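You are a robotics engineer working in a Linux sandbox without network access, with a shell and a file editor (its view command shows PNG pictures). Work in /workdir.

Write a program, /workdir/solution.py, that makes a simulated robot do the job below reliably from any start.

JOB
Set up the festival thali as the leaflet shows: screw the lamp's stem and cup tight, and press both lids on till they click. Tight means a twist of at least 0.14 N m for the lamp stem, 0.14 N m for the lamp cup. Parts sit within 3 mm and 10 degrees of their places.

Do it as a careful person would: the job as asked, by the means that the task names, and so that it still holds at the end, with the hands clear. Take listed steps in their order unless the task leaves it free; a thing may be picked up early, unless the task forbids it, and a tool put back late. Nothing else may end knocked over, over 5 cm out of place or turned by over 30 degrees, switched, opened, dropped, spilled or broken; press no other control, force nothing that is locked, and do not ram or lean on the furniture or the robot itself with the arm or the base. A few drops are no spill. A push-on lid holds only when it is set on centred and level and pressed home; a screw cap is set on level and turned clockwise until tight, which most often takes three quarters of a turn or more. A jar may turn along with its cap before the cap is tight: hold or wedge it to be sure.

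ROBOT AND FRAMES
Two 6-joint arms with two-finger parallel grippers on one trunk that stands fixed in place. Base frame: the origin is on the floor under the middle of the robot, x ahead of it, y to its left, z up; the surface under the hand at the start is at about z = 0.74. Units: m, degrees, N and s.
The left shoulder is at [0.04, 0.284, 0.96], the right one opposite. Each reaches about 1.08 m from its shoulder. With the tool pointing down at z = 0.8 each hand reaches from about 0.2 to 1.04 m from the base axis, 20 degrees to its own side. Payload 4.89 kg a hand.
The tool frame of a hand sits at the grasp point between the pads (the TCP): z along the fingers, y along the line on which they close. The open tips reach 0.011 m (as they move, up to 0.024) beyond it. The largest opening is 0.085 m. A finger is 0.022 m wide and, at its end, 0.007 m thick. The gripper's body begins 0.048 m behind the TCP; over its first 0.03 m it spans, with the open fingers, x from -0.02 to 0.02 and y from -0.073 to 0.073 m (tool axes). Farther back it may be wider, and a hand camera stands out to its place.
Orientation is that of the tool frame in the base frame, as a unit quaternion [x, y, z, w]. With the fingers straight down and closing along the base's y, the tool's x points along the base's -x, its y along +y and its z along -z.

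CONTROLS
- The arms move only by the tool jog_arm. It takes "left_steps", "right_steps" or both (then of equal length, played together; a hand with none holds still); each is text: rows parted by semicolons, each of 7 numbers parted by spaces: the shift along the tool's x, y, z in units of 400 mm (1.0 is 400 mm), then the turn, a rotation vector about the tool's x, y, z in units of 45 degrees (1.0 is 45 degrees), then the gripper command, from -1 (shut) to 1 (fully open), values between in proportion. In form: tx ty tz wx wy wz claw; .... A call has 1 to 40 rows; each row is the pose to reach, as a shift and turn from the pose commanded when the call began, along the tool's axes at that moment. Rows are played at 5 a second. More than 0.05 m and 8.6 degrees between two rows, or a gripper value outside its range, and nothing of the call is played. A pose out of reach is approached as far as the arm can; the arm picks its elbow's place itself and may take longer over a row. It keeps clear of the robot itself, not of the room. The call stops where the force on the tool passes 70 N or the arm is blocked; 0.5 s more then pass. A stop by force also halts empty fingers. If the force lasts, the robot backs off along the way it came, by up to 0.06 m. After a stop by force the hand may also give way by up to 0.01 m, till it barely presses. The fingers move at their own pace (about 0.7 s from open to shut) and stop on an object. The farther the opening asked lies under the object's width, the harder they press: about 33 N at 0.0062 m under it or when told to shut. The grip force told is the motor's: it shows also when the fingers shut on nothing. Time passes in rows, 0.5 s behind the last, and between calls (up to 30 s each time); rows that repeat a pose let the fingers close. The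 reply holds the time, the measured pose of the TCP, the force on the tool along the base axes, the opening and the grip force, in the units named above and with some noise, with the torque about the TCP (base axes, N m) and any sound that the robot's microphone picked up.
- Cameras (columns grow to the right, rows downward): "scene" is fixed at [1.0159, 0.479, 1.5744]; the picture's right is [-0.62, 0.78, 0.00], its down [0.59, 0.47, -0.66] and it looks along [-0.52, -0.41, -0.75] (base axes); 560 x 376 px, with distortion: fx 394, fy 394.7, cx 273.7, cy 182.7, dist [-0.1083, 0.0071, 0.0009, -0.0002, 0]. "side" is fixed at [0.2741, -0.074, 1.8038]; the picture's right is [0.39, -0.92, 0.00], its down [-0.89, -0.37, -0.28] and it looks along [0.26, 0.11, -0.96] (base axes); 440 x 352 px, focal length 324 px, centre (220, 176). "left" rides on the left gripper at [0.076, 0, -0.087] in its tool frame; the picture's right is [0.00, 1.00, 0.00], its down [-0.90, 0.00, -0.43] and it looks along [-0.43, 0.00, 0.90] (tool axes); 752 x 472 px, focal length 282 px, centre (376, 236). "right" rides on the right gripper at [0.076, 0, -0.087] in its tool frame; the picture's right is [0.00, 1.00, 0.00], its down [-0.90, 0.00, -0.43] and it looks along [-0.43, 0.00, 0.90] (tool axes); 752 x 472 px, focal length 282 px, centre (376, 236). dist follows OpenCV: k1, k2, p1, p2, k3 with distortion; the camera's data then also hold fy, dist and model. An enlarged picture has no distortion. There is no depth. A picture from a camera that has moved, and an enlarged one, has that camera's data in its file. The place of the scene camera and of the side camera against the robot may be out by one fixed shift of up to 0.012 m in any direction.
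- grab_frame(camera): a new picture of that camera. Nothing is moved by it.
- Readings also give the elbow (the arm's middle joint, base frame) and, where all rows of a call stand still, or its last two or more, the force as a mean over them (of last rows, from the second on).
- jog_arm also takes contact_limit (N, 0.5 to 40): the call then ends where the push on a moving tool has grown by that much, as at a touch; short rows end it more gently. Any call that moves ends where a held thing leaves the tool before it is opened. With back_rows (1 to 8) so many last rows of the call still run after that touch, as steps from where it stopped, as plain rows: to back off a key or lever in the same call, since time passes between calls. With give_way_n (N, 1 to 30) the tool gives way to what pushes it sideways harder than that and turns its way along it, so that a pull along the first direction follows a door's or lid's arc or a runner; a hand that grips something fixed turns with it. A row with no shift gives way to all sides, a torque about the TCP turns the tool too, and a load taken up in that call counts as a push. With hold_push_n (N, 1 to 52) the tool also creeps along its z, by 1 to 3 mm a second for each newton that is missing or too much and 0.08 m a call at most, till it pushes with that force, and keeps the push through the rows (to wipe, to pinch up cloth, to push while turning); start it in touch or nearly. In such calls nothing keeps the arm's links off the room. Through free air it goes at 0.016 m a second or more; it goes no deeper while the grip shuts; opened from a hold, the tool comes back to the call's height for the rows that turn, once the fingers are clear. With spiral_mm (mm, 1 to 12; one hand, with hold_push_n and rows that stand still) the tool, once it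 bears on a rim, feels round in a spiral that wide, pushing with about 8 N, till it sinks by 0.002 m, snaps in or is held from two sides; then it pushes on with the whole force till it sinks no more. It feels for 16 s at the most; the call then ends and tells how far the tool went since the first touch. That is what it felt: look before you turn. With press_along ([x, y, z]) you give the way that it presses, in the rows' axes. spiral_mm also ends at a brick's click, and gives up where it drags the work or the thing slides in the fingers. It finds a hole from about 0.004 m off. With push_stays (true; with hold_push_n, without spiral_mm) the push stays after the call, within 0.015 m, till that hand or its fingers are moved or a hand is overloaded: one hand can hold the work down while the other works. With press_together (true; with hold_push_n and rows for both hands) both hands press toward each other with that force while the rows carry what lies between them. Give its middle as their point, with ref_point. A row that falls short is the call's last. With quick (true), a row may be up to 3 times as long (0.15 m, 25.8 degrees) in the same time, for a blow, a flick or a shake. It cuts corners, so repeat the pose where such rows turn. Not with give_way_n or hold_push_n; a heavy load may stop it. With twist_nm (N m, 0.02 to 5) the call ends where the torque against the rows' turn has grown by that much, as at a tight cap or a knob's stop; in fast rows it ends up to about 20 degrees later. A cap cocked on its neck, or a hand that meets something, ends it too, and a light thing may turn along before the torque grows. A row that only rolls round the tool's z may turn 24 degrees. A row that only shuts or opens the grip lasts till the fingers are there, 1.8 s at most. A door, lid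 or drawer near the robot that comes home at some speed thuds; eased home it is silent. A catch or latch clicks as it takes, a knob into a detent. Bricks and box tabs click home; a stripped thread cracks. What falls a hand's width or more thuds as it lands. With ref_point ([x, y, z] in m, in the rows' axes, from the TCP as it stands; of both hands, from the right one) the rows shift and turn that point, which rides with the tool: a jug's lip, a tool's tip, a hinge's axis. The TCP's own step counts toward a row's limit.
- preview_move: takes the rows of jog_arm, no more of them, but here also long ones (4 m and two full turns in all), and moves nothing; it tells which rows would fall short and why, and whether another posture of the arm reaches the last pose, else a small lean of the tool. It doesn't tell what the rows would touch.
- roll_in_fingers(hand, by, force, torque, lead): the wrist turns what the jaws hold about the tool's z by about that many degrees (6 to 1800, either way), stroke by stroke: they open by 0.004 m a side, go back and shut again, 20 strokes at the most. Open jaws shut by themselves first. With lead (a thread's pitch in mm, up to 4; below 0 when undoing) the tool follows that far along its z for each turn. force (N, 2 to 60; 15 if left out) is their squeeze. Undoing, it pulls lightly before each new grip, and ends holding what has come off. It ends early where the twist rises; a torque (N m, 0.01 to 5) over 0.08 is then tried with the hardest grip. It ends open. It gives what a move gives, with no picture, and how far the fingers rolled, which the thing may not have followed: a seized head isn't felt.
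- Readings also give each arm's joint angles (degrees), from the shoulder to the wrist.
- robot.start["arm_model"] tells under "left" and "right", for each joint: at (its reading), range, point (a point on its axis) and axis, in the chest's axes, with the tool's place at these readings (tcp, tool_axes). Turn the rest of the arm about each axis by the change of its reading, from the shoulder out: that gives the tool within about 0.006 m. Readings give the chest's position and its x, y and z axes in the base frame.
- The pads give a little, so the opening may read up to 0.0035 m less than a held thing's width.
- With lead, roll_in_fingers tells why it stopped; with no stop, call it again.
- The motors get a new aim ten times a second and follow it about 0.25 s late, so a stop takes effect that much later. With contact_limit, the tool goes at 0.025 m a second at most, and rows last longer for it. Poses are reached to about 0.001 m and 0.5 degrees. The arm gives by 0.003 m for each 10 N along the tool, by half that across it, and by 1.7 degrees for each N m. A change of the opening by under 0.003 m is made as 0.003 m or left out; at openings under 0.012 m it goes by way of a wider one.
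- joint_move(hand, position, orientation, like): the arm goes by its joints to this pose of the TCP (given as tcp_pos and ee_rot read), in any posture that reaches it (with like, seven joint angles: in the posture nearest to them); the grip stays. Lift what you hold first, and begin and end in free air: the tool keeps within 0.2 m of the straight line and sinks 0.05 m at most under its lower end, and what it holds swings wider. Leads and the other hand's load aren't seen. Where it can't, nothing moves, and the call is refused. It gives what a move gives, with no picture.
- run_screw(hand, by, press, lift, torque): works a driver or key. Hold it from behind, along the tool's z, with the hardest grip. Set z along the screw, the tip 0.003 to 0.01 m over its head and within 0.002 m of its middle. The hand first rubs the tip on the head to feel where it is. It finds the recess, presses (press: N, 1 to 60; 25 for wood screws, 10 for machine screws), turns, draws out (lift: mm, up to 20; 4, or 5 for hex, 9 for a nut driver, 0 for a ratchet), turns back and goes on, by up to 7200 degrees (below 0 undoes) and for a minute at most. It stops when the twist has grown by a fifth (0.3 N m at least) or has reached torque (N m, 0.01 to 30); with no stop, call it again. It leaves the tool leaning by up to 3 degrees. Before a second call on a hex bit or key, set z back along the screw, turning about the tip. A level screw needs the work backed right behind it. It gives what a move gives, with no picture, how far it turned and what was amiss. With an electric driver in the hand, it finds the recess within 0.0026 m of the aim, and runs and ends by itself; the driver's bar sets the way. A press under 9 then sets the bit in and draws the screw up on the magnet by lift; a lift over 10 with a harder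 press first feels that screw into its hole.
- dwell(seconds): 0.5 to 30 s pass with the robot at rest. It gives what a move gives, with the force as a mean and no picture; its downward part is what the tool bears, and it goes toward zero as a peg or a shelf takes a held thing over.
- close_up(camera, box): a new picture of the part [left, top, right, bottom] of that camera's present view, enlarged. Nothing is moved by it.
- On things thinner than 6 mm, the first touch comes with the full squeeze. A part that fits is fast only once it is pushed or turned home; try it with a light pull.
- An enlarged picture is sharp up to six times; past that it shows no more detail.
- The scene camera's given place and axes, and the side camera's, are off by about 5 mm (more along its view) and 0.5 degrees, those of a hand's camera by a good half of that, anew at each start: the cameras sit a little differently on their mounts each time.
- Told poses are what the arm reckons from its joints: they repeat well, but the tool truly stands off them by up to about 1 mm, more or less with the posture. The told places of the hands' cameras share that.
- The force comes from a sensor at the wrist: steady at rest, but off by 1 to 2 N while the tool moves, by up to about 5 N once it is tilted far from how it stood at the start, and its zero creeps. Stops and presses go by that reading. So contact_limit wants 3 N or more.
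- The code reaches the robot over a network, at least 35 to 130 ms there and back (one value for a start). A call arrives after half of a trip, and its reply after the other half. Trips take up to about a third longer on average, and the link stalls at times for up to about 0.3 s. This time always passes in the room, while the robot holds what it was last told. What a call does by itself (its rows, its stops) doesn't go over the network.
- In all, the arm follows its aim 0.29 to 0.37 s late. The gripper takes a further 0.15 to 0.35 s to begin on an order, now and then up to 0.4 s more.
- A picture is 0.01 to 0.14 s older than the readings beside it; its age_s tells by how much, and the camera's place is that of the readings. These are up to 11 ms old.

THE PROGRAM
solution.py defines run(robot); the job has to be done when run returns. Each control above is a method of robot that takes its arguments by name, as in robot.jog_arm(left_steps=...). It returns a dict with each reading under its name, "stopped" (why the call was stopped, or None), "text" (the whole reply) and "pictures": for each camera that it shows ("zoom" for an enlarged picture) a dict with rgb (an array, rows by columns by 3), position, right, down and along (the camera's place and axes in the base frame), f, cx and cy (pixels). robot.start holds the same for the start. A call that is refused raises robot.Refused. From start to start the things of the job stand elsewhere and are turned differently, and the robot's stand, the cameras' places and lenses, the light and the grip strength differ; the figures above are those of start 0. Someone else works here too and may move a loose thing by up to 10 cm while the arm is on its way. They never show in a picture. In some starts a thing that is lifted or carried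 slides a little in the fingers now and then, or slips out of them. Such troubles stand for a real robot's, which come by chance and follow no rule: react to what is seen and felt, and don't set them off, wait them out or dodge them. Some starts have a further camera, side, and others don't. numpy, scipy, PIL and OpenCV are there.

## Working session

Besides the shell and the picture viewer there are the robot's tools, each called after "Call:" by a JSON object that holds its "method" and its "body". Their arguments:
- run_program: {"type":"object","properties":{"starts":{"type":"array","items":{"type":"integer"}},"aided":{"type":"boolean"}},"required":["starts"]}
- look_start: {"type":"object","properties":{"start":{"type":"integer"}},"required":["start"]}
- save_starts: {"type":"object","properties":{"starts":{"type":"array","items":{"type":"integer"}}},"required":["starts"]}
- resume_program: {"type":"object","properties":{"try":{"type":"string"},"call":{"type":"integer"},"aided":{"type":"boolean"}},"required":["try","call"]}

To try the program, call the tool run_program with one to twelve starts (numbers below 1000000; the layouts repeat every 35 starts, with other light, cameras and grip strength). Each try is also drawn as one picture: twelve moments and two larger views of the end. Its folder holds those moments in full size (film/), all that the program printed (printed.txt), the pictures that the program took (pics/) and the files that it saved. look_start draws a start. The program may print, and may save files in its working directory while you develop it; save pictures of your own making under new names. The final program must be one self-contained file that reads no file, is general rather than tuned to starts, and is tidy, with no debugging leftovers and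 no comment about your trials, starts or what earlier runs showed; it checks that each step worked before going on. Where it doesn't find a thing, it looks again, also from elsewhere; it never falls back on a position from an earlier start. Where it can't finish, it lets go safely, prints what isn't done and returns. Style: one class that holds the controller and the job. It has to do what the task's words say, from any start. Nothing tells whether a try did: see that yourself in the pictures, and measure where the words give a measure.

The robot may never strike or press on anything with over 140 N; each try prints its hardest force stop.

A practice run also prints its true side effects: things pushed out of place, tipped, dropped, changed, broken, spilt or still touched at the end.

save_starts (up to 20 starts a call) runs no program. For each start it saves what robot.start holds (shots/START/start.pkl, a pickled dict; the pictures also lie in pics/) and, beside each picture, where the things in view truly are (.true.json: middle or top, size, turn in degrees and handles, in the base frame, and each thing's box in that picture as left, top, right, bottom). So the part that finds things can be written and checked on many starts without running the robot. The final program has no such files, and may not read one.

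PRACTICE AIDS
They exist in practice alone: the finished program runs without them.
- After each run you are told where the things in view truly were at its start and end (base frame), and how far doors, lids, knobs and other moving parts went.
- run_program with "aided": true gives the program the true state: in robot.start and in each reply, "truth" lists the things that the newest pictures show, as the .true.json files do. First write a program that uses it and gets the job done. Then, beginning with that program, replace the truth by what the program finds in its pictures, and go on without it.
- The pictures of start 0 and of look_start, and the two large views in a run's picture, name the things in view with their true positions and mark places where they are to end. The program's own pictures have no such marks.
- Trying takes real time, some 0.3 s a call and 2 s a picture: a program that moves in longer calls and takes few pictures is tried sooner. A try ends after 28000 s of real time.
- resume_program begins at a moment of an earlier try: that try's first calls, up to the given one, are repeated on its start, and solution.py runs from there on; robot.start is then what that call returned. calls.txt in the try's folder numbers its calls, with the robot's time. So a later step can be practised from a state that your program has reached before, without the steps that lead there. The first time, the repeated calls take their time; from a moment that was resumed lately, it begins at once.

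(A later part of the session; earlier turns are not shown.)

```bash
cd /workdir && cat src/a_head.py src/b_parts.py src/c_geom.py
```

```text
"""Sets up the festival thali with two arms and their hand cameras.

Each part is known by its shape and paint, and is found by fitting that model to close-ups.
It is stood upright if it lies, measured again in the fingers, seated by feel and then looked at.

Lengths are in metres unless a table says millimetres. A pose is a 4 x 4 matrix. The frame of a
part has its origin in the middle of its foot and z along its axis.
"""
from functools import lru_cache
from itertools import product
from types import SimpleNamespace

import cv2
import numpy as np
from scipy.optimize import least_squares, linear_sum_assignment
from scipy.spatial.distance import cdist
from scipy.spatial.transform import Rotation

MM = 0.001
UP = np.array([0.0, 0.0, 1.0])

# ------------------------------------------------------------------------------------- the kit

# Outlines of the turned parts from the foot up: radius and height in mm. A word names the paint
# of the stretches that follow it.
POT = "{0} 0,0 19,0 19.8,.9 19.8,26 brass 16.4,26 16.4,30.8 15.4,32.1 {1} 14.4,32.1 0,32.1"
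LID = ("{0} 0,7 16.7,7 16.7,.9 17.8,0 19.9,0 19.9,8.8 10.7,13.2 brass 5.2,13.2 5.2,17 6.8,17.9 6.8,24.5 "
       "5.6,26 0,26")
OUTLINES = {
    "stem": "brass 0,9 3.3,9 3.3,0 18.9,0 18.9,8.1 7,15.8 7,22.2 13.9,26.1 13.9,38.3 7,42.2 7,48.3 "
            "11,52.2 2.8,52.2 2.8,60 0,60",
    "cup": "brass 0,9 3.2,9 3.2,0 11.9,0 14.4,3.2 22.9,9.1 23.8,12.1 23.8,18.3 23.5,19.1 20.5,19.1 "
           "19.6,17.9 19.6,13.1 0,13.1",
    "bowl": "steel 0,0 19.8,0 19.8,6.9 26.3,12.2 27.5,22.4 25.3,22.4 15.5,4.3 0,4.3",
    "rice pot": POT.format("green", "white"),
    "powder pot": POT.format("red", "powder"),
    "laddoo": "white 0,0 13.4,0 18.2,13 orange 17.1,13 17.7,18.6 17,23 15.2,27.2 12.5,30.8 8.8,33.6 "
              "4.6,35.4 0,36",
    "rice lid": LID.format("green"),
    "powder lid": LID.format("red"),
    "bell": "brass 0,0 19.8,0 19.8,5.3 15.3,13.9 13.4,27.7 5.8,34.9 4.9,40 4.9,60 7.5,62.9 7.5,69.5 "
            "2,75.8 0,75.8",
    "urn": "copper 0,0 19.6,0 19.6,7.9 23.4,12.4 25.9,17.1 red 28.1,21.6 copper 28.1,27.7 26.6,32.3 "
           "24.4,37.3 20.7,42 15.9,45.8 15.9,53 19,57 19,57.7 13.3,57.7 12.5,48.1 0,48.1",
    "tea light": "steel 0,0 18.9,0 white 18.9,15.7 0,15.7",
    "crown": "leaf 0,0 9.9,0 11.7,1.2 11.7,8.3 17.7,8.3 17.7,19.6 12.8,19.6 11.3,18.4 11.3,12.6 0,12.6",
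    "coconut": "brown 0,0 10.7,0 10.7,9.1 14.1,12.8 16.2,17.4 17.2,21.9 17.3,26.5 16.4,30.9 14.6,35.1 "
               "12,38.8 8.4,42.4 5.9,45.2 2,52.9 0,52.9",
}
# A leaf of the crown in mm: radius and height of its root, its lean in degrees, its thickness, and
# its half widths along its length.
LEAF_ROOT, LEAF_LEAN, LEAF_THICKNESS = (17, 16), 22.8, 1.5
LEAF_WIDTHS = [(0, 3.4), (9, 7.5), (19.8, 5), (29.3, 0.2)]
# Each paint's hues, from glossy to matt, and their scatter. A hue is the pair log(red / green),
# log(blue / green), counted from the hue of the board. The last two paints are the background.
HUES = {
    "brass": ((0.22, -0.38), (0.46, -0.75), 0.11),
    "steel": ((0.10, 0.22), (0.18, 0.10), 0.035),
    "white": ((0.12, 0.12), (0.22, 0.04), 0.035),
    "green": ((-0.12, -0.16), (-0.85, -0.45), 0.07),
    "leaf": ((-0.07, -0.12), (-0.55, -0.90), 0.055),
    "red": ((0.55, 0.06), (1.70, 0.22), 0.10),
    "powder": ((1.25, 0.02), (1.55, -0.05), 0.06),
    "orange": ((0.50, -0.60), (0.58, -1.25), 0.05),
    "copper": ((0.60, -0.30), (1.10, -0.95), 0.06),
    "brown": ((0.45, -0.06), (0.58, -0.32), 0.04),
    "board": ((-0.03, 0.01), (0.03, 0.0), 0.03),
    "wood": ((0.23, 0.03), (0.35, -0.09), 0.03),
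}
PAINTS = list(HUES)

# The plate's frame lies in the middle of its floor, with the stud on the side of -x.
PLATE_RADIUS, PLATE_FLOOR, PLATE_RIM = 0.14, 0.005, 0.011
SEAT_CIRCLE, RING_RADII, RING_HEIGHT = 0.086, (0.0207, 0.0237), 0.005
PETAL = [(50, 0, 0), (46, 2.1, 0), (42, 3.9, 0), (38, 5.4, 0), (34, 6.6, 0)]
BOARD_SIZE = np.array([0.32, 0.8, 0.009])
EASEL_SIZE = np.array([0.193, 0.42, 0.265])


# ------------------------------------------------------------------------------------ geometry

def unit(vector):
    return vector / np.maximum(np.linalg.norm(vector, axis=-1, keepdims=True), 1e-12)


def angle_between(a, b):
    return float(np.degrees(np.arccos(np.clip(unit(a) @ unit(b), -1, 1))))


def pose_of(place=(0, 0, 0), axes=np.eye(3)):
    pose = np.eye(4)
    pose[:3, :3], pose[:3, 3] = axes, place
    return pose


def turn(axis, degrees):
    """The rotation matrix about an axis."""
    return Rotation.from_rotvec(unit(np.asarray(axis, float)) * degrees, degrees=True).as_matrix()


def swing(a, b):
    """The least rotation that takes direction a to direction b."""
    axis = np.cross(a, b)
    if np.linalg.norm(axis) < 1e-9:
        axis = np.cross(a, (0.6, 0.64, 0.48))
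    return turn(axis, angle_between(a, b))


def apply(pose, points):
    return np.asarray(points) @ pose[:3, :3].T + pose[:3, 3]


def inverse(pose):
    return pose_of(-pose[:3, 3] @ pose[:3, :3], pose[:3, :3].T)


def shifted(pose, by):
    return pose_of(pose[:3, 3] + by, pose[:3, :3])


def turned(pose, rotation, about):
    return pose_of(about + rotation @ (pose[:3, 3] - about), rotation @ pose[:3, :3])


def tilt_of(pose):
    return angle_between(pose[:3, 2], UP)


def heading(degrees):
    """Level unit vectors at these angles from x."""
    angle = np.radians(degrees)
    return np.stack([np.cos(angle), np.sin(angle), np.zeros_like(angle)], -1)


def bearing(vector):
    return float(np.degrees(np.arctan2(vector[1], vector[0])))


# -------------------------------------------------------------------------------------- shapes
#
# A shape has wires and a skin. A wire row is a point of an edge, its tangent, the normals of the
# two faces that meet there and how clearly the edge shows when both are in view. A skin row is a
# surface point, its normal, its area and the number of its paint.

def wire_rows(points, tangents, face_a, face_b, clarity):
    columns = np.broadcast_arrays(points, tangents, face_a, face_b)
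    return np.hstack([*columns, np.full((len(points), 1), clarity)])


def polygon_wires(corners, face, spacing):
    rows = []
    for a, b in zip(corners, np.roll(corners, -1, axis=0)):
        count = max(1, round(np.linalg.norm(b - a) / spacing))
        along = (np.arange(count)[:, None] + 0.5) / count
        rows.append(wire_rows(a + along * (b - a), unit(b - a), face, face, 1.0))
    return np.vstack(rows)


def circle_wires(middle, radius, count):
    angles = np.arange(count) * 360 / count
    return wire_rows(middle + radius * heading(angles), heading(angles + 90), UP, UP, 1.0)


def flat_shape(wires):
    """A shape that consists of lines alone."""
    return SimpleNamespace(wires=wires, outline=None, skin=None, leaves=[], middle=np.zeros(3))


def parse_outline(text):
    corners, paints = [], []
    for word in text.split():
        if word in PAINTS:
            paint = PAINTS.index(word)
        else:
            corners.append([float(value) * MM for value in word.split(",")])
            paints.append(paint)
    return np.array(corners), paints[:-1]


def turned_shape(outline, paints, spacing=0.0022):
    steps = np.diff(outline, axis=0)
    normals = unit(steps[:, ::-1] * (1, -1))
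    wires, skin = [], []

    def ring(radius, gap):
        count = max(6, round(2 * np.pi * radius / gap))
        return (np.arange(count) + 0.5) * 360 / count

    def spun(pair, angles):
        return pair[0] * heading(angles) + pair[1] * UP

    for k in range(1, len(outline) - 1):
        angles = ring(outline[k, 0], spacing)
        bend = angle_between(normals[k - 1], normals[k])
        clarity = 1.0 if paints[k - 1] != paints[k] else 0.5 * (bend > 40)
        wires.append(wire_rows(spun(outline[k], angles), heading(angles + 90),
                               spun(normals[k - 1], angles), spun(normals[k], angles), clarity))
    for start, step, normal, paint in zip(outline, steps, normals, paints):
        length = np.linalg.norm(step)
        count = max(1, round(length / 0.004))
        for point in start + (np.arange(count)[:, None] + 0.5) / count * step:
            angles = ring(point[0], 0.005)
            area = 2 * np.pi * point[0] * length / count / len(angles)
            skin.append(np.hstack([spun(point, angles), spun(normal, angles),
                                   np.tile((area, paint), (len(angles), 1))]))
    radius, height = outline.max(axis=0)
    solid = np.zeros((round(height / GRAIN) + 9, round(radius / GRAIN) + 9), np.uint8)
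    mirrored = np.vstack([outline, outline[::-1] * (-1, 1)])
    cv2.fillPoly(solid, [np.round((mirrored / GRAIN + (0, 4)) * 16).astype(np.int32)], 1, shift=4)
    return SimpleNamespace(outline=outline, normals=normals, wires=np.vstack(wires), skin=np.vstack(skin),
                           solid=cv2.erode(solid, np.ones((5, 5), np.uint8)) > 0, leaves=[],
                           radius=radius, height=height, middle=height / 2 * UP)


def add_leaves(shape):
    widths = np.array(LEAF_WIDTHS) * MM
    corners = np.array([(0, width, along) for along, width in [*widths, *widths[::-1] * (1, -1)]])
    blade = np.array([(0, side * width, along) for side in (-0.6, 0, 0.6)
                      for along, width in (widths[1:] + widths[:-1]) / 2])
    root = pose_of(np.insert(LEAF_ROOT, 1, 0) * MM, turn((0, 1, 0), LEAF_LEAN))
    for angle in range(0, 360, 72):
        leaf = pose_of(axes=turn(UP, angle)) @ root
        outline, face = apply(leaf, corners), leaf[:3, 0]
        shape.leaves.append((outline, face))
        for side in (face, -face):
            wires = polygon_wires(outline + side * LEAF_THICKNESS * MM / 2, side, 0.0022)
            wires[:, 9:] = np.column_stack([np.cross(wires[:, 3:6], face), np.full(len(wires), 0.2)])
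            rest = np.tile([*side, 3.2e-5, PAINTS.index("leaf")], (len(blade), 1))
            shape.wires = np.vstack([shape.wires, wires])
            shape.skin = np.vstack([shape.skin, np.hstack([apply(leaf, blade), rest])])
    shape.radius, _, shape.height = apply(root, corners).max(axis=0)
    shape.middle = shape.height / 2 * UP


GRAIN = 0.0002


@lru_cache(maxsize=None)
def shape_of(name):
    shape = turned_shape(*parse_outline(OUTLINES[name]))
    if name == "crown":
        add_leaves(shape)
    shape.cloud = np.vstack([shape.wires[::2, :3], shape.skin[:, :3]])
    return shape


def hidden_by_shape(shape, points, eye):
    """Which points the shape hides from the eye; all is in the shape's own frame."""
    rays = unit(eye - points)
    nearest = np.maximum(np.sum((shape.middle - points) * rays, axis=1) - 0.04, 0)
    reach = np.geomspace(0.001, 0.07, 22)
    samples = points[:, None] + (nearest[:, None] + reach)[..., None] * rays[:, None]
    rows, columns = shape.solid.shape
    row = np.clip(samples[..., 2] / GRAIN + 4.5, 0, rows - 1).astype(int)
    column = np.minimum(np.hypot(samples[..., 0], samples[..., 1]) / GRAIN + 0.5, columns - 1).astype(int)
    hidden = shape.solid[row, column].any(axis=1)
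    for corners, face in shape.leaves:
        slope = rays @ face
        distance = (corners[0] - points) @ face / np.where(abs(slope) < 1e-6, 1e-6, slope)
        inward = np.cross(face, np.roll(corners, -1, axis=0) - corners)
        sides = (points + distance[:, None] * rays) @ inward.T - np.sum(inward * corners, axis=1)
        hidden |= (distance > 0.003) & ((sides > 0).all(axis=1) | (sides < 0).all(axis=1))
    return hidden


def edges_seen(shape, eye):
    """Points, tangents and weights of the edges that show from the eye. Edges that cover each other
    share their weight."""
    wires = shape.wires
    sight = eye - wires[:, :3]
    face_a, face_b = np.sum(sight * wires[:, 6:9], 1) > 0, np.sum(sight * wires[:, 9:12], 1) > 0
    rows = np.hstack([wires[:, :6], np.where(face_a != face_b, 1.0, face_a * wires[:, 12])[:, None]])
    if shape.outline is not None:
        flanks = [rows]
        for a, b, (out, up) in zip(shape.outline, shape.outline[1:], shape.normals):
            cosine = (a[0] - up * (eye[2] - a[1]) / out) / (np.hypot(*eye[:2]) + 1e-9) if out > 0.01 else 1
            count = round(np.hypot(*(b - a)) / 0.0018)
            if abs(cosine) < 1 and count:
                line = a + (np.arange(count)[:, None] + 0.5) / count * (b - a)
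                for way in heading(bearing(eye) + np.degrees(np.arccos(cosine)) * np.array([-1, 1])):
                    basis = np.array([way, UP])
                    flanks.append(np.hstack([line @ basis, np.tile([*unit(b - a) @ basis, 1], (count, 1))]))
        rows = np.vstack(flanks)
    rows = rows[rows[:, 6] > 0]
    if shape.outline is not None:
        rows = rows[~hidden_by_shape(shape, rows[:, :3], eye)]
    rays = unit(eye - rows[:, :3])
    weights = rows[:, 6] * np.linalg.norm(np.cross(rows[:, 3:6], rays), axis=1)
    if shape.outline is not None:
        apart = cdist(rays, rays, "sqeuclidean") * np.sum((eye - shape.middle) ** 2)
        weights /= np.maximum(1, np.exp(-apart / (2 * MM ** 2)) @ weights / 1.2)
    return rows[:, :3], rows[:, 3:6], weights


def skin_seen(shape, eye):
    """Points, paints and apparent areas of the shape's skin that show from the eye."""
    facing = np.sum(unit(eye - shape.skin[:, :3]) * shape.skin[:, 3:6], axis=1)
    front = np.flatnonzero(facing > 0.2)
    front = front[~hidden_by_shape(shape, shape.skin[front, :3], eye)]
    return shape.skin[front, :3], shape.skin[front, 7].astype(int), shape.skin[front, 6] * facing[front]


@lru_cache(maxsize=None)
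def plate_marks(rings=False):
    """The print on the plate's floor and, if asked, the tops of its rings."""
    wires = [circle_wires(0.12 * way, 0.0022, 6) for way in heading(np.arange(0, 360, 6))]
    wires.append(circle_wires(np.zeros(3), 0.01, 24))
    petal = np.array(PETAL) * MM
    for angle, side in product(range(0, 360, 30), (-1, 1)):
        line = petal * (1, side, 1) @ turn(UP, angle).T
        wires.append(wire_rows((line[1:] + line[:-1]) / 2, unit(np.diff(line, axis=0)), UP, UP, 1.0))
    if rings:
        wires += [circle_wires(SEAT_CIRCLE * way + RING_HEIGHT * UP, radius, 24)
                  for way in heading(np.arange(-120, 121, 60)) for radius in RING_RADII]
    return flat_shape(np.vstack(wires))


@lru_cache(maxsize=None)
def board_outline():
    corners = np.array([(-1, -1, 0), (1, -1, 0), (1, 1, 0), (-1, 1, 0)]) * BOARD_SIZE / 2
    return flat_shape(polygon_wires(corners, UP, 0.008))


@lru_cache(maxsize=None)
def easel_outline():
    """The leaflet, which is the front of a tent; the tent's frame lies in the middle of its foot."""
    corners = np.array([(-0.5, -0.5, 0), (-0.5, 0.5, 0), (0, 0.5, 1), (0, -0.5, 1)]) * EASEL_SIZE
    return flat_shape(polygon_wires(corners, np.array([-0.94, 0, 0.34]), 0.008))


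@lru_cache(maxsize=None)
def easel_cloud():
    x, y = np.meshgrid(np.linspace(-0.5, 0.5, 130), np.linspace(-0.5, 0.5, 150))
    return np.stack([x, y, 1 - 2 * abs(x)], -1).reshape(-1, 3) * EASEL_SIZE


# ------------------------------------------------------------------------------------ the hand

def tip_reach(opening):
    """How far the fingertips stand beyond the TCP."""
    return np.sqrt(0.05715 ** 2 - (opening / 2 - 0.0058) ** 2) - 0.0328


def hand_boxes(opening):
    """Low and high corners of boxes, in the tool frame, that enclose the hand. The pads come first."""
    half, tip = opening / 2 / MM, tip_reach(opening) / MM
    finger = [(11, half, half + 7, tip - 38, tip),
              (8, half + 7, half + 13, tip - 42, tip - 6.5),
              (17, half, half + 22, tip - 52, tip - 38),
              (17, half, min(half + 36, 73), tip - 68, tip - 45),
              (19, 0, max(half + 31, 65), -96, tip - 68)]
    boxes = [((-x, min(side * a, side * b), back), (x, max(side * a, side * b), front))
             for x, a, b, back, front in finger for side in (-1, 1)]
    boxes += [((-20, -half - 5, -80), (20, half + 5, -46)), ((-40, -42, -190), (40, 42, -76)),
              ((40, -24, -126), (102, 24, -78)), ((-58, -24, -131), (-32, 24, -78)),
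              ((-50, -50, -310), (50, 50, -190))]
    return np.array(boxes) * MM


def hidden_by_hand(points, eye, opening):
    """Which points the fingers hide from the eye; all is in the tool frame."""
    boxes = hand_boxes(opening)[:11] + np.array([[-0.0006], [0.0006]])
    rays = eye - points
    crossings = (boxes[None] - points[:, None, None]) / np.where(rays == 0, 1e-9, rays)[:, None, None]
    enter, leave = crossings.min(axis=2).max(axis=2), crossings.max(axis=2).min(axis=2)
    return ((enter < leave) & (leave > 0) & (enter < 1)).any(axis=1)
```

```bash
cd /workdir && cat src/d_vision.py
```

```text
# -------------------------------------------------------------------------------------- vision
#
# A view holds a picture (rgb, f, centre), the pose of its camera (x right, y down, z along), the
# colour that the board has for this camera, and the pose and opening of the hand that carries it.

def project(view, points):
    local = apply(inverse(view.camera), points)
    return view.centre + view.f * local[..., :2] / np.maximum(local[..., 2:], 1e-3)


def ray_to_level(view, pixel, height):
    """Where the ray through a pixel meets the level plane at this height."""
    ray = view.camera[:3, :3] @ np.append((np.asarray(pixel) - view.centre) / view.f, 1)
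    return view.camera[:3, 3] + ray * (height - view.camera[2, 3]) / min(ray[2], -1e-3)


def slid_to_height(view, shape, pose, rise):
    """The pose, moved along the line of sight till it has risen by so much."""
    sight = apply(pose, shape.middle) - view.camera[:3, 3]
    return shifted(pose, sight * rise / sight[2])


def gap(shape, pose, ground):
    """How high the shape floats; ground is a function that gives the height under points."""
    points = apply(pose, shape.cloud)
    return float(np.min(points[:, 2] - ground(points)))


def sample(image, pixels):
    pixels = np.asarray(pixels, np.float32)
    flat = pixels.reshape(len(pixels), -1, 2)
    values = cv2.remap(image, flat, None, cv2.INTER_LINEAR, borderMode=cv2.BORDER_CONSTANT)
    return values.reshape(pixels.shape[:-1] + image.shape[2:])


def with_edges(view, grain):
    """Adds the measures of the picture's edges to a view whose pixels are about grain wide."""
    log = np.log(cv2.GaussianBlur(view.rgb, (0, 0), 0.8) + 15)
    grey = log.mean(axis=2, keepdims=True)
    channels = 0.6 * grey + 1.6 * (log - grey)
    dx, dy = cv2.Sobel(channels, -1, 1, 0, scale=1 / 8), cv2.Sobel(channels, -1, 0, 1, scale=1 / 8)
    view.tensor = np.dstack([(dx * dx).sum(2), (dx * dy).sum(2), (dy * dy).sum(2)])
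    view.faint = 0.012 + 2 * np.sqrt(np.percentile(view.tensor[..., 0] + view.tensor[..., 2], 30))
    view.grain, view.maps, view.paints = grain, None, None
    return view


def focus(view, point, radius, grain):
    """The view as a camera would see it that looks straight at the point."""
    sight = point - view.camera[:3, 3]
    axes = swing(view.camera[:3, 2], sight) @ view.camera[:3, :3]
    half = round(radius / grain)
    near = SimpleNamespace(**vars(view))
    near.camera = pose_of(view.camera[:3, 3], axes)
    near.f, near.centre = np.linalg.norm(sight) / grain, np.array([half, half], float)

    def lens(of):
        return np.array([[of.f, 0, of.centre[0]], [0, of.f, of.centre[1]], [0, 0, 1]])

    def warp(image):
        mapping = lens(near) @ axes.T @ view.camera[:3, :3] @ np.linalg.inv(lens(view))
        return cv2.warpPerspective(image, mapping, (2 * half + 1,) * 2, borderMode=cv2.BORDER_REPLICATE)

    near.rgb = warp(cv2.GaussianBlur(view.rgb, (0, 0), max(0.6, 0.45 * view.f / near.f)))
    near.inside = warp(view.inside)
    return with_edges(near, grain)


def paint_odds(rgb, board_colour):
    """For each paint: by what logarithm it explains each colour better than just anything would."""
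    log = np.log((rgb + 6) / (board_colour + 6))
    hue = log[..., [0, 2]] - log[..., 1:2]
    noise = 0.8 / (rgb.min(axis=-1) + 6)
    densities = []
    for start, end, scatter in HUES.values():
        line = np.subtract(end, start)
        along = np.clip((hue - start) @ line / (line @ line), 0, 1)
        variance = scatter ** 2 + noise ** 2
        miss = np.sum((hue - start - along[..., None] * line) ** 2, axis=-1) / variance
        area = 2 * np.pi * variance + np.sqrt(2 * np.pi * variance) * np.linalg.norm(line)
        densities.append((1 + miss / 6) ** -4 / area)
    anything = 0.5 * np.mean(densities, axis=0) + 0.25 * (densities[-2] + densities[-1]) + 0.02
    odds = np.log(0.15 + 0.85 * np.minimum(np.array(densities) / anything, 7))
    return np.float32(np.where(rgb.max(axis=-1) > 245, np.maximum(odds, 0.5), odds))


def paint_maps(view):
    if view.paints is None:
        view.paints = paint_odds(cv2.GaussianBlur(view.rgb, (0, 0), 0.7), view.board_colour)
    return view.paints


def edge_strength(view, tensor, across):
    """The contrast across this direction and, from 0 to 1, how clearly that is an edge."""
    x, y = across[..., 0], across[..., 1]
    normal = tensor[..., 0] * x * x + 2 * tensor[..., 1] * x * y + tensor[..., 2] * y * y
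    along = tensor[..., 0] + tensor[..., 2] - normal
    contrast = np.maximum(normal - 5 * along, 0)
    return np.sqrt(contrast), contrast / (contrast + view.faint ** 2)


def in_sight(view, points, blockers=()):
    """Which points are in the picture and hidden by neither the fingers nor a blocker."""
    eye, to_tool = view.camera[:3, 3], inverse(view.tool)
    seen = sample(view.inside, project(view, points)) > 0.99
    seen &= ~hidden_by_hand(apply(to_tool, points), apply(to_tool, eye), view.opening)
    for shape, pose in blockers:
        seen &= ~hidden_by_shape(shape, apply(inverse(pose), points), apply(inverse(pose), eye))
    return seen


def model_edges(view, shape, pose, blockers=()):
    """The edges that the shape would show: own points, own tangents and weights."""
    points, tangents, weights = edges_seen(shape, apply(inverse(pose), view.camera[:3, 3]))
    seen = in_sight(view, apply(pose, points), blockers) if len(points) else []
    return points[seen], tangents[seen], weights[seen]


def pixels_and_normals(view, pose, points, tangents):
    pixels = project(view, apply(pose, points))
    along = unit(project(view, apply(pose, points + tangents * 1e-4)) - pixels)
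    return pixels, along[:, ::-1] * (1, -1)


def match_edges(view, pixels, across, spread):
    """For each model edge: the offset in pixels of the likeliest edge near it, and the trust in it."""
    reach = int(2.5 * spread + 2)
    steps = np.arange(-reach, reach + 1)
    tensor = sample(view.tensor, pixels[:, None] + steps[:, None] * across[:, None])
    contrast, strength = edge_strength(view, tensor, across[:, None])
    before, at, after = contrast[:, :-2], contrast[:, 1:-1], contrast[:, 2:]
    peaks = (at >= before) & (at > after)
    offsets = steps[1:-1] + (after - before) / np.where(peaks, 4 * at - 2 * (before + after), np.inf)
    trust = peaks * strength[:, 1:-1] * np.exp(-0.5 * (offsets / spread) ** 2)
    best = np.arange(len(pixels)), (trust * np.sqrt(at)).argmax(axis=1)
    return offsets[best], trust[best]


def edge_equations(view, pose, edges, spread):
    """Edge points in the base frame, how their offsets change as they move, the offsets and weights."""
    points, tangents, weights = edges
    pixels, across = pixels_and_normals(view, pose, points, tangents)
    offsets, trust = match_edges(view, pixels, across, spread / view.grain)
    world = apply(pose, points)
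    local = apply(inverse(view.camera), world)
    inward = -np.sum(across * local[:, :2], axis=1) / local[:, 2]
    slopes = np.column_stack([across, inward]) * view.f / local[:, 2:] @ view.camera[:3, :3].T
    return world, slopes * view.grain, offsets * view.grain, weights * trust


ANY_WAY, ON_THE_LEVEL, UNTILTED = (0, 1, 2, 3, 4, 5), (0, 1, 5), (0, 1, 2, 5)


def refine(views, shape, pose, spreads, free=ANY_WAY, blockers=(), ground=None):
    """Draws the shape's edges onto those of the pictures.

    The spreads say how far to look in each round. Of the shifts along and the turns about x, y
    and z, only the free ones change. Where the ground is given, the shape rests on it.
    """
    free, scale = list(free), np.array([1, 1, 1, 40, 40, 40])
    for spread in spreads:
        edges = [model_edges(view, shape, pose, blockers) for view in views]
        for _ in range(3):
            middle = apply(pose, shape.middle)
            matrix, vector = np.eye(6) * 0.02, np.zeros(6)
            for view, seen in zip(views, edges):
                if len(seen[0]):
                    world, slopes, offsets, weights = edge_equations(view, pose, seen, spread)
                    rows = np.hstack([slopes, np.cross(world - middle, slopes)]) * scale
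                    matrix += rows.T @ (rows * weights[:, None])
                    vector += rows.T @ (offsets * weights)
            if ground:
                matrix[2, 2] += 1.0
                vector[2] -= gap(shape, pose, ground)
            step = np.zeros(6)
            step[free] = np.linalg.solve(matrix[np.ix_(free, free)], vector[free]) * scale[free]
            pose = shifted(turned(pose, Rotation.from_rotvec(step[3:]).as_matrix(), middle), step[:3])
    return pose


def edge_support(views, shape, pose, blockers=(), spread=0.0005):
    """The share of the shape's edges that the pictures bear out, and how many edge points show."""
    borne, count = 0.0, 0.0
    for view in views:
        edges = model_edges(view, shape, pose, blockers)
        if len(edges[0]):
            borne += edge_equations(view, pose, edges, spread)[3].sum()
            count += edges[2].sum()
    return borne / max(count, 12), count / len(views)


def paint_support(views, shape, pose, blockers=()):
    """The mean odds of the shape's paints in the pictures, and the area that shows."""
    total, area = 0.0, 0.0
    for view in views:
        points, paints, areas = skin_seen(shape, apply(inverse(pose), view.camera[:3, 3]))
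        seen = in_sight(view, apply(pose, points), blockers)
        column, row = np.round(project(view, apply(pose, points[seen]))).astype(int).T
        total += paint_maps(view)[paints[seen], row, column] @ areas[seen]
        area += areas[seen].sum()
    return total / max(area, 1e-4), area / len(views)


def judge(views, shape, pose, blockers=()):
    """A sighting: the pose, the evidence for it, and whether that is enough to believe it."""
    edges, count = edge_support(views, shape, pose, blockers)
    paint, area = paint_support(views, shape, pose, blockers)
    return SimpleNamespace(pose=pose, edges=edges, paint=paint, sure=edges > 0.55 and paint > 0.2,
                           evidence=(edges - 0.45) * np.sqrt(count / 20) + paint * area / 0.003)


def evidence_maps(view):
    """One map for each of twelve edge directions, widened so that a near miss counts."""
    if view.maps is None:
        maps = [edge_strength(view, view.tensor, way)[1] for way in heading(np.arange(12) * 15.0)]
        widened = [cv2.GaussianBlur(cv2.dilate(np.float32(m), np.ones((3, 3))), (0, 0), 1.0) for m in maps]
        view.maps = np.array(widened) * view.inside
    return view.maps


def sweep(view, shape, guesses, reach):
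    """Slides the shape over the picture. A guess is a pose and the rolls about the line of sight to
    try with it. Gives the best pose for each, the best of all first."""
    maps = evidence_maps(view)
    if shape.skin is not None:
        maps = np.concatenate([maps, paint_maps(view) * view.inside])
    reach = round(reach / view.grain / 2) * 2
    maps = np.pad(maps, ((0, 0), (reach, reach), (reach, reach)))
    size, last = maps.shape[1], len(view.rgb) - 1
    shifts = np.array(list(product(range(-reach, reach + 1, 2), repeat=2)))
    eye, axes, results = view.camera[:3, 3], view.camera[:3, :3], []
    for pose, rolls in guesses:
        points, tangents, weights = edges_seen(shape, apply(inverse(pose), eye))
        pixels, across = pixels_and_normals(view, pose, points, tangents)
        directions = np.degrees(np.arctan2(across[:, 1], across[:, 0]))
        weights, paints = weights / max(weights.sum(), 1), np.zeros(0, int)
        if shape.skin is not None:
            points, paints, areas = (row[::2] for row in skin_seen(shape, apply(inverse(pose), eye)))
            pixels = np.vstack([pixels, project(view, apply(pose, points))])
            weights = np.concatenate([weights, 0.2 * areas / areas.sum()])
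        for roll in rolls:
            spots = (pixels - view.centre) @ turn(UP, roll)[:2, :2].T + view.centre
            column, row = np.clip(np.round(spots), 0, last).astype(int).T + reach
            layer = np.concatenate([np.round((directions + roll) / 15).astype(int) % 12, paints + 12])
            cells = ((layer * size + row) * size + column)[:, None] + shifts @ (1, size)
            scores = np.float32(weights) @ maps.take(cells)
            moved = axes[:, :2] @ shifts[scores.argmax()] * view.grain
            results.append((scores.max(), shifted(turned(pose, turn(axes[:, 2], roll), eye), moved)))
    return [pose for _, pose in sorted(results, key=lambda result: -result[0])]


def any_attitude(view, shape, middle):
    """Guesses for a part whose middle is on the line of sight, turned any way."""
    axes = view.camera[:3, :3]
    guesses = []
    for lean, spin in product(range(0, 181, 12), range(0, 72, 12) if shape.leaves else [0]):
        attitude = axes @ turn((1, 0, 0), lean) @ turn(UP, spin)
        count = max(1, round(30 * np.sin(np.radians(lean))))
        guesses.append((pose_of(middle - attitude @ shape.middle, attitude), np.arange(count) * 360 / count))
    return guesses


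def distinct(poses, count):
    """The first poses whose axes differ clearly from each other."""
    chosen = []
    for pose in poses:
        if len(chosen) < count and all(angle_between(pose[:3, 2], other[:3, 2]) > 17 for other in chosen):
            chosen.append(pose)
    return chosen


def recognise(views, shape, spot, ground, reach=0.012, blockers=()):
    """The likeliest sighting of a part that rests near the spot. The search is in the first view."""

    def rested(pose):
        for _ in range(2):
            pose = slid_to_height(views[0], shape, pose, -gap(shape, pose, ground))
        return pose

    def fitted(pose, free):
        pose = refine(coarse, shape, rested(pose), (0.0018, 0.001, 0.0007), free, blockers, ground)
        sighting = judge(coarse, shape, pose, blockers)
        unpropped = np.ptp(ground(apply(pose, shape.cloud))) < 0.002 and 0 < tilt_of(pose) < 45
        sighting.evidence += 0.12 if free == UNTILTED else -0.3 * unpropped
        sighting.evidence -= min(1, (gap(shape, pose, ground) / 0.012) ** 2)
        sighting.free = free
        return sighting

    spot = apply(rested(pose_of(spot - shape.middle)), shape.middle)
    coarse = [focus(view, spot, 0.052 + reach, 0.0006) for view in views]
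    standing = [(pose_of(spot - shape.middle, turn(UP, spin)), [0]) for spin in range(0, 72, 8)]
    sightings = [fitted(sweep(coarse[0], shape, standing, reach)[0], UNTILTED)]
    sightings += [fitted(pose, ANY_WAY) for pose in
                  distinct(sweep(coarse[0], shape, any_attitude(coarse[0], shape, spot), reach), 7)]
    best = max(sightings, key=lambda sighting: sighting.evidence)
    fine = [focus(view, apply(best.pose, shape.middle), 0.046, 0.0003) for view in views]
    best.pose = refine(fine, shape, best.pose, (0.0006, 0.0004), best.free, blockers, ground)
    return best


def follow(view, shape, pose, reach, free=ANY_WAY, blockers=()):
    """The sighting of a part that should be near this pose."""
    middle = apply(pose, shape.middle)
    coarse, fine = focus(view, middle, 0.046 + reach, 0.0005), focus(view, middle, 0.046 + reach, 0.0003)
    starts = [pose, sweep(coarse, shape, [(pose, [0])], reach)[0]]
    sightings = [judge([coarse], shape, refine([coarse], shape, start, (0.001, 0.0007), free, blockers),
                       blockers) for start in starts]
    best = max(sightings, key=lambda sighting: sighting.evidence)
    best.pose = refine([fine], shape, best.pose, (0.0005, 0.0003), free, blockers)
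    return best


def fit_plate(view, guess, turns, reach, blockers=()):
    """The pose of the plate as one view shows it, and the support for it."""
    marks = plate_marks(rings=True)
    near = focus(view, guess[:3, 3], 0.135 + reach, 0.0009)
    along = near.camera[:3, 2]
    guesses = [(shifted(turned(guess, turn(UP, angle), guess[:3, 3]), depth * along), [0])
               for angle in turns for depth in (-0.005, 0, 0.005)]
    fits = [refine([near], marks, pose, (0.0015, 0.001), blockers=blockers)
            for pose in sweep(near, marks, guesses, reach)[:6]]
    pose = max(fits, key=lambda fit: edge_support([near], marks, fit, blockers, 0.0007)[0])
    near, marks = focus(view, pose[:3, 3], 0.13, 0.0004), plate_marks(rings=False)
    pose = refine([near], marks, pose, (0.0007, 0.0004), blockers=blockers)
    return pose, edge_support([near], marks, pose, blockers, 0.0004)[0]


def fit_outline(views, shape, guess, reach, turns):
    """The pose of a large thing that stands on the level, from its outline in wide views."""
    wires = shape.wires
    offsets = np.arange(-reach, reach + 0.001, 0.006)
    shifts = np.array(list(product(offsets, offsets, [0])))
    best = -1, guess
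    for angle in turns:
        pose, scores = turned(guess, turn(UP, angle), guess[:3, 3]), 0
        points = apply(pose, wires[:, :3]) + shifts[:, None]
        for view in views:
            across = pixels_and_normals(view, pose, wires[:, :3], wires[:, 3:6])[1]
            layer = np.round(np.degrees(np.arctan2(across[:, 1], across[:, 0])) / 15).astype(int) % 12
            pixels = np.clip(project(view, points), 0, np.array(view.inside.shape[::-1]) - 1)
            column, row = np.moveaxis(np.round(pixels).astype(int), -1, 0)
            scores = scores + evidence_maps(view)[layer, row, column].mean(axis=1)
        if scores.max() > best[0]:
            best = scores.max(), shifted(pose, shifts[scores.argmax()])
    pose = refine(views, shape, best[1], (0.004, 0.002), ON_THE_LEVEL)
    return pose, edge_support(views, shape, pose, spread=0.003)[0]


def solve_mount(views, plates):
    """The shift and turn of a hand camera that bring its views of the plate to agree, the plate's
    pose, and the angle by which the views still disagree."""
    marks = plate_marks(rings=False).wires[::7, :3]
    targets = [project(view, apply(plate, marks)) / view.f for view, plate in zip(views, plates)]

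    def unpack(x):
        return (pose_of(x[:3], Rotation.from_rotvec(x[3:6]).as_matrix()),
                pose_of(x[6:9], turn(UP, np.degrees(x[9]))))

    def errors(x):
        fault, plate = unpack(x)
        local = [apply(inverse(view.camera @ fault) @ plate, marks) for view in views]
        misses = [(p[:, :2] / p[:, 2:] + view.centre / view.f - target).ravel()
                  for p, view, target in zip(local, views, targets)]
        return np.concatenate(misses + [x[:3] * 0.2, x[3:6] * 0.1])

    result = least_squares(errors, [0] * 6 + [*plates[0][:3, 3], np.radians(bearing(plates[0][:3, 0]))])
    return (*unpack(result.x), float(np.sqrt(np.mean(result.fun ** 2))))
```

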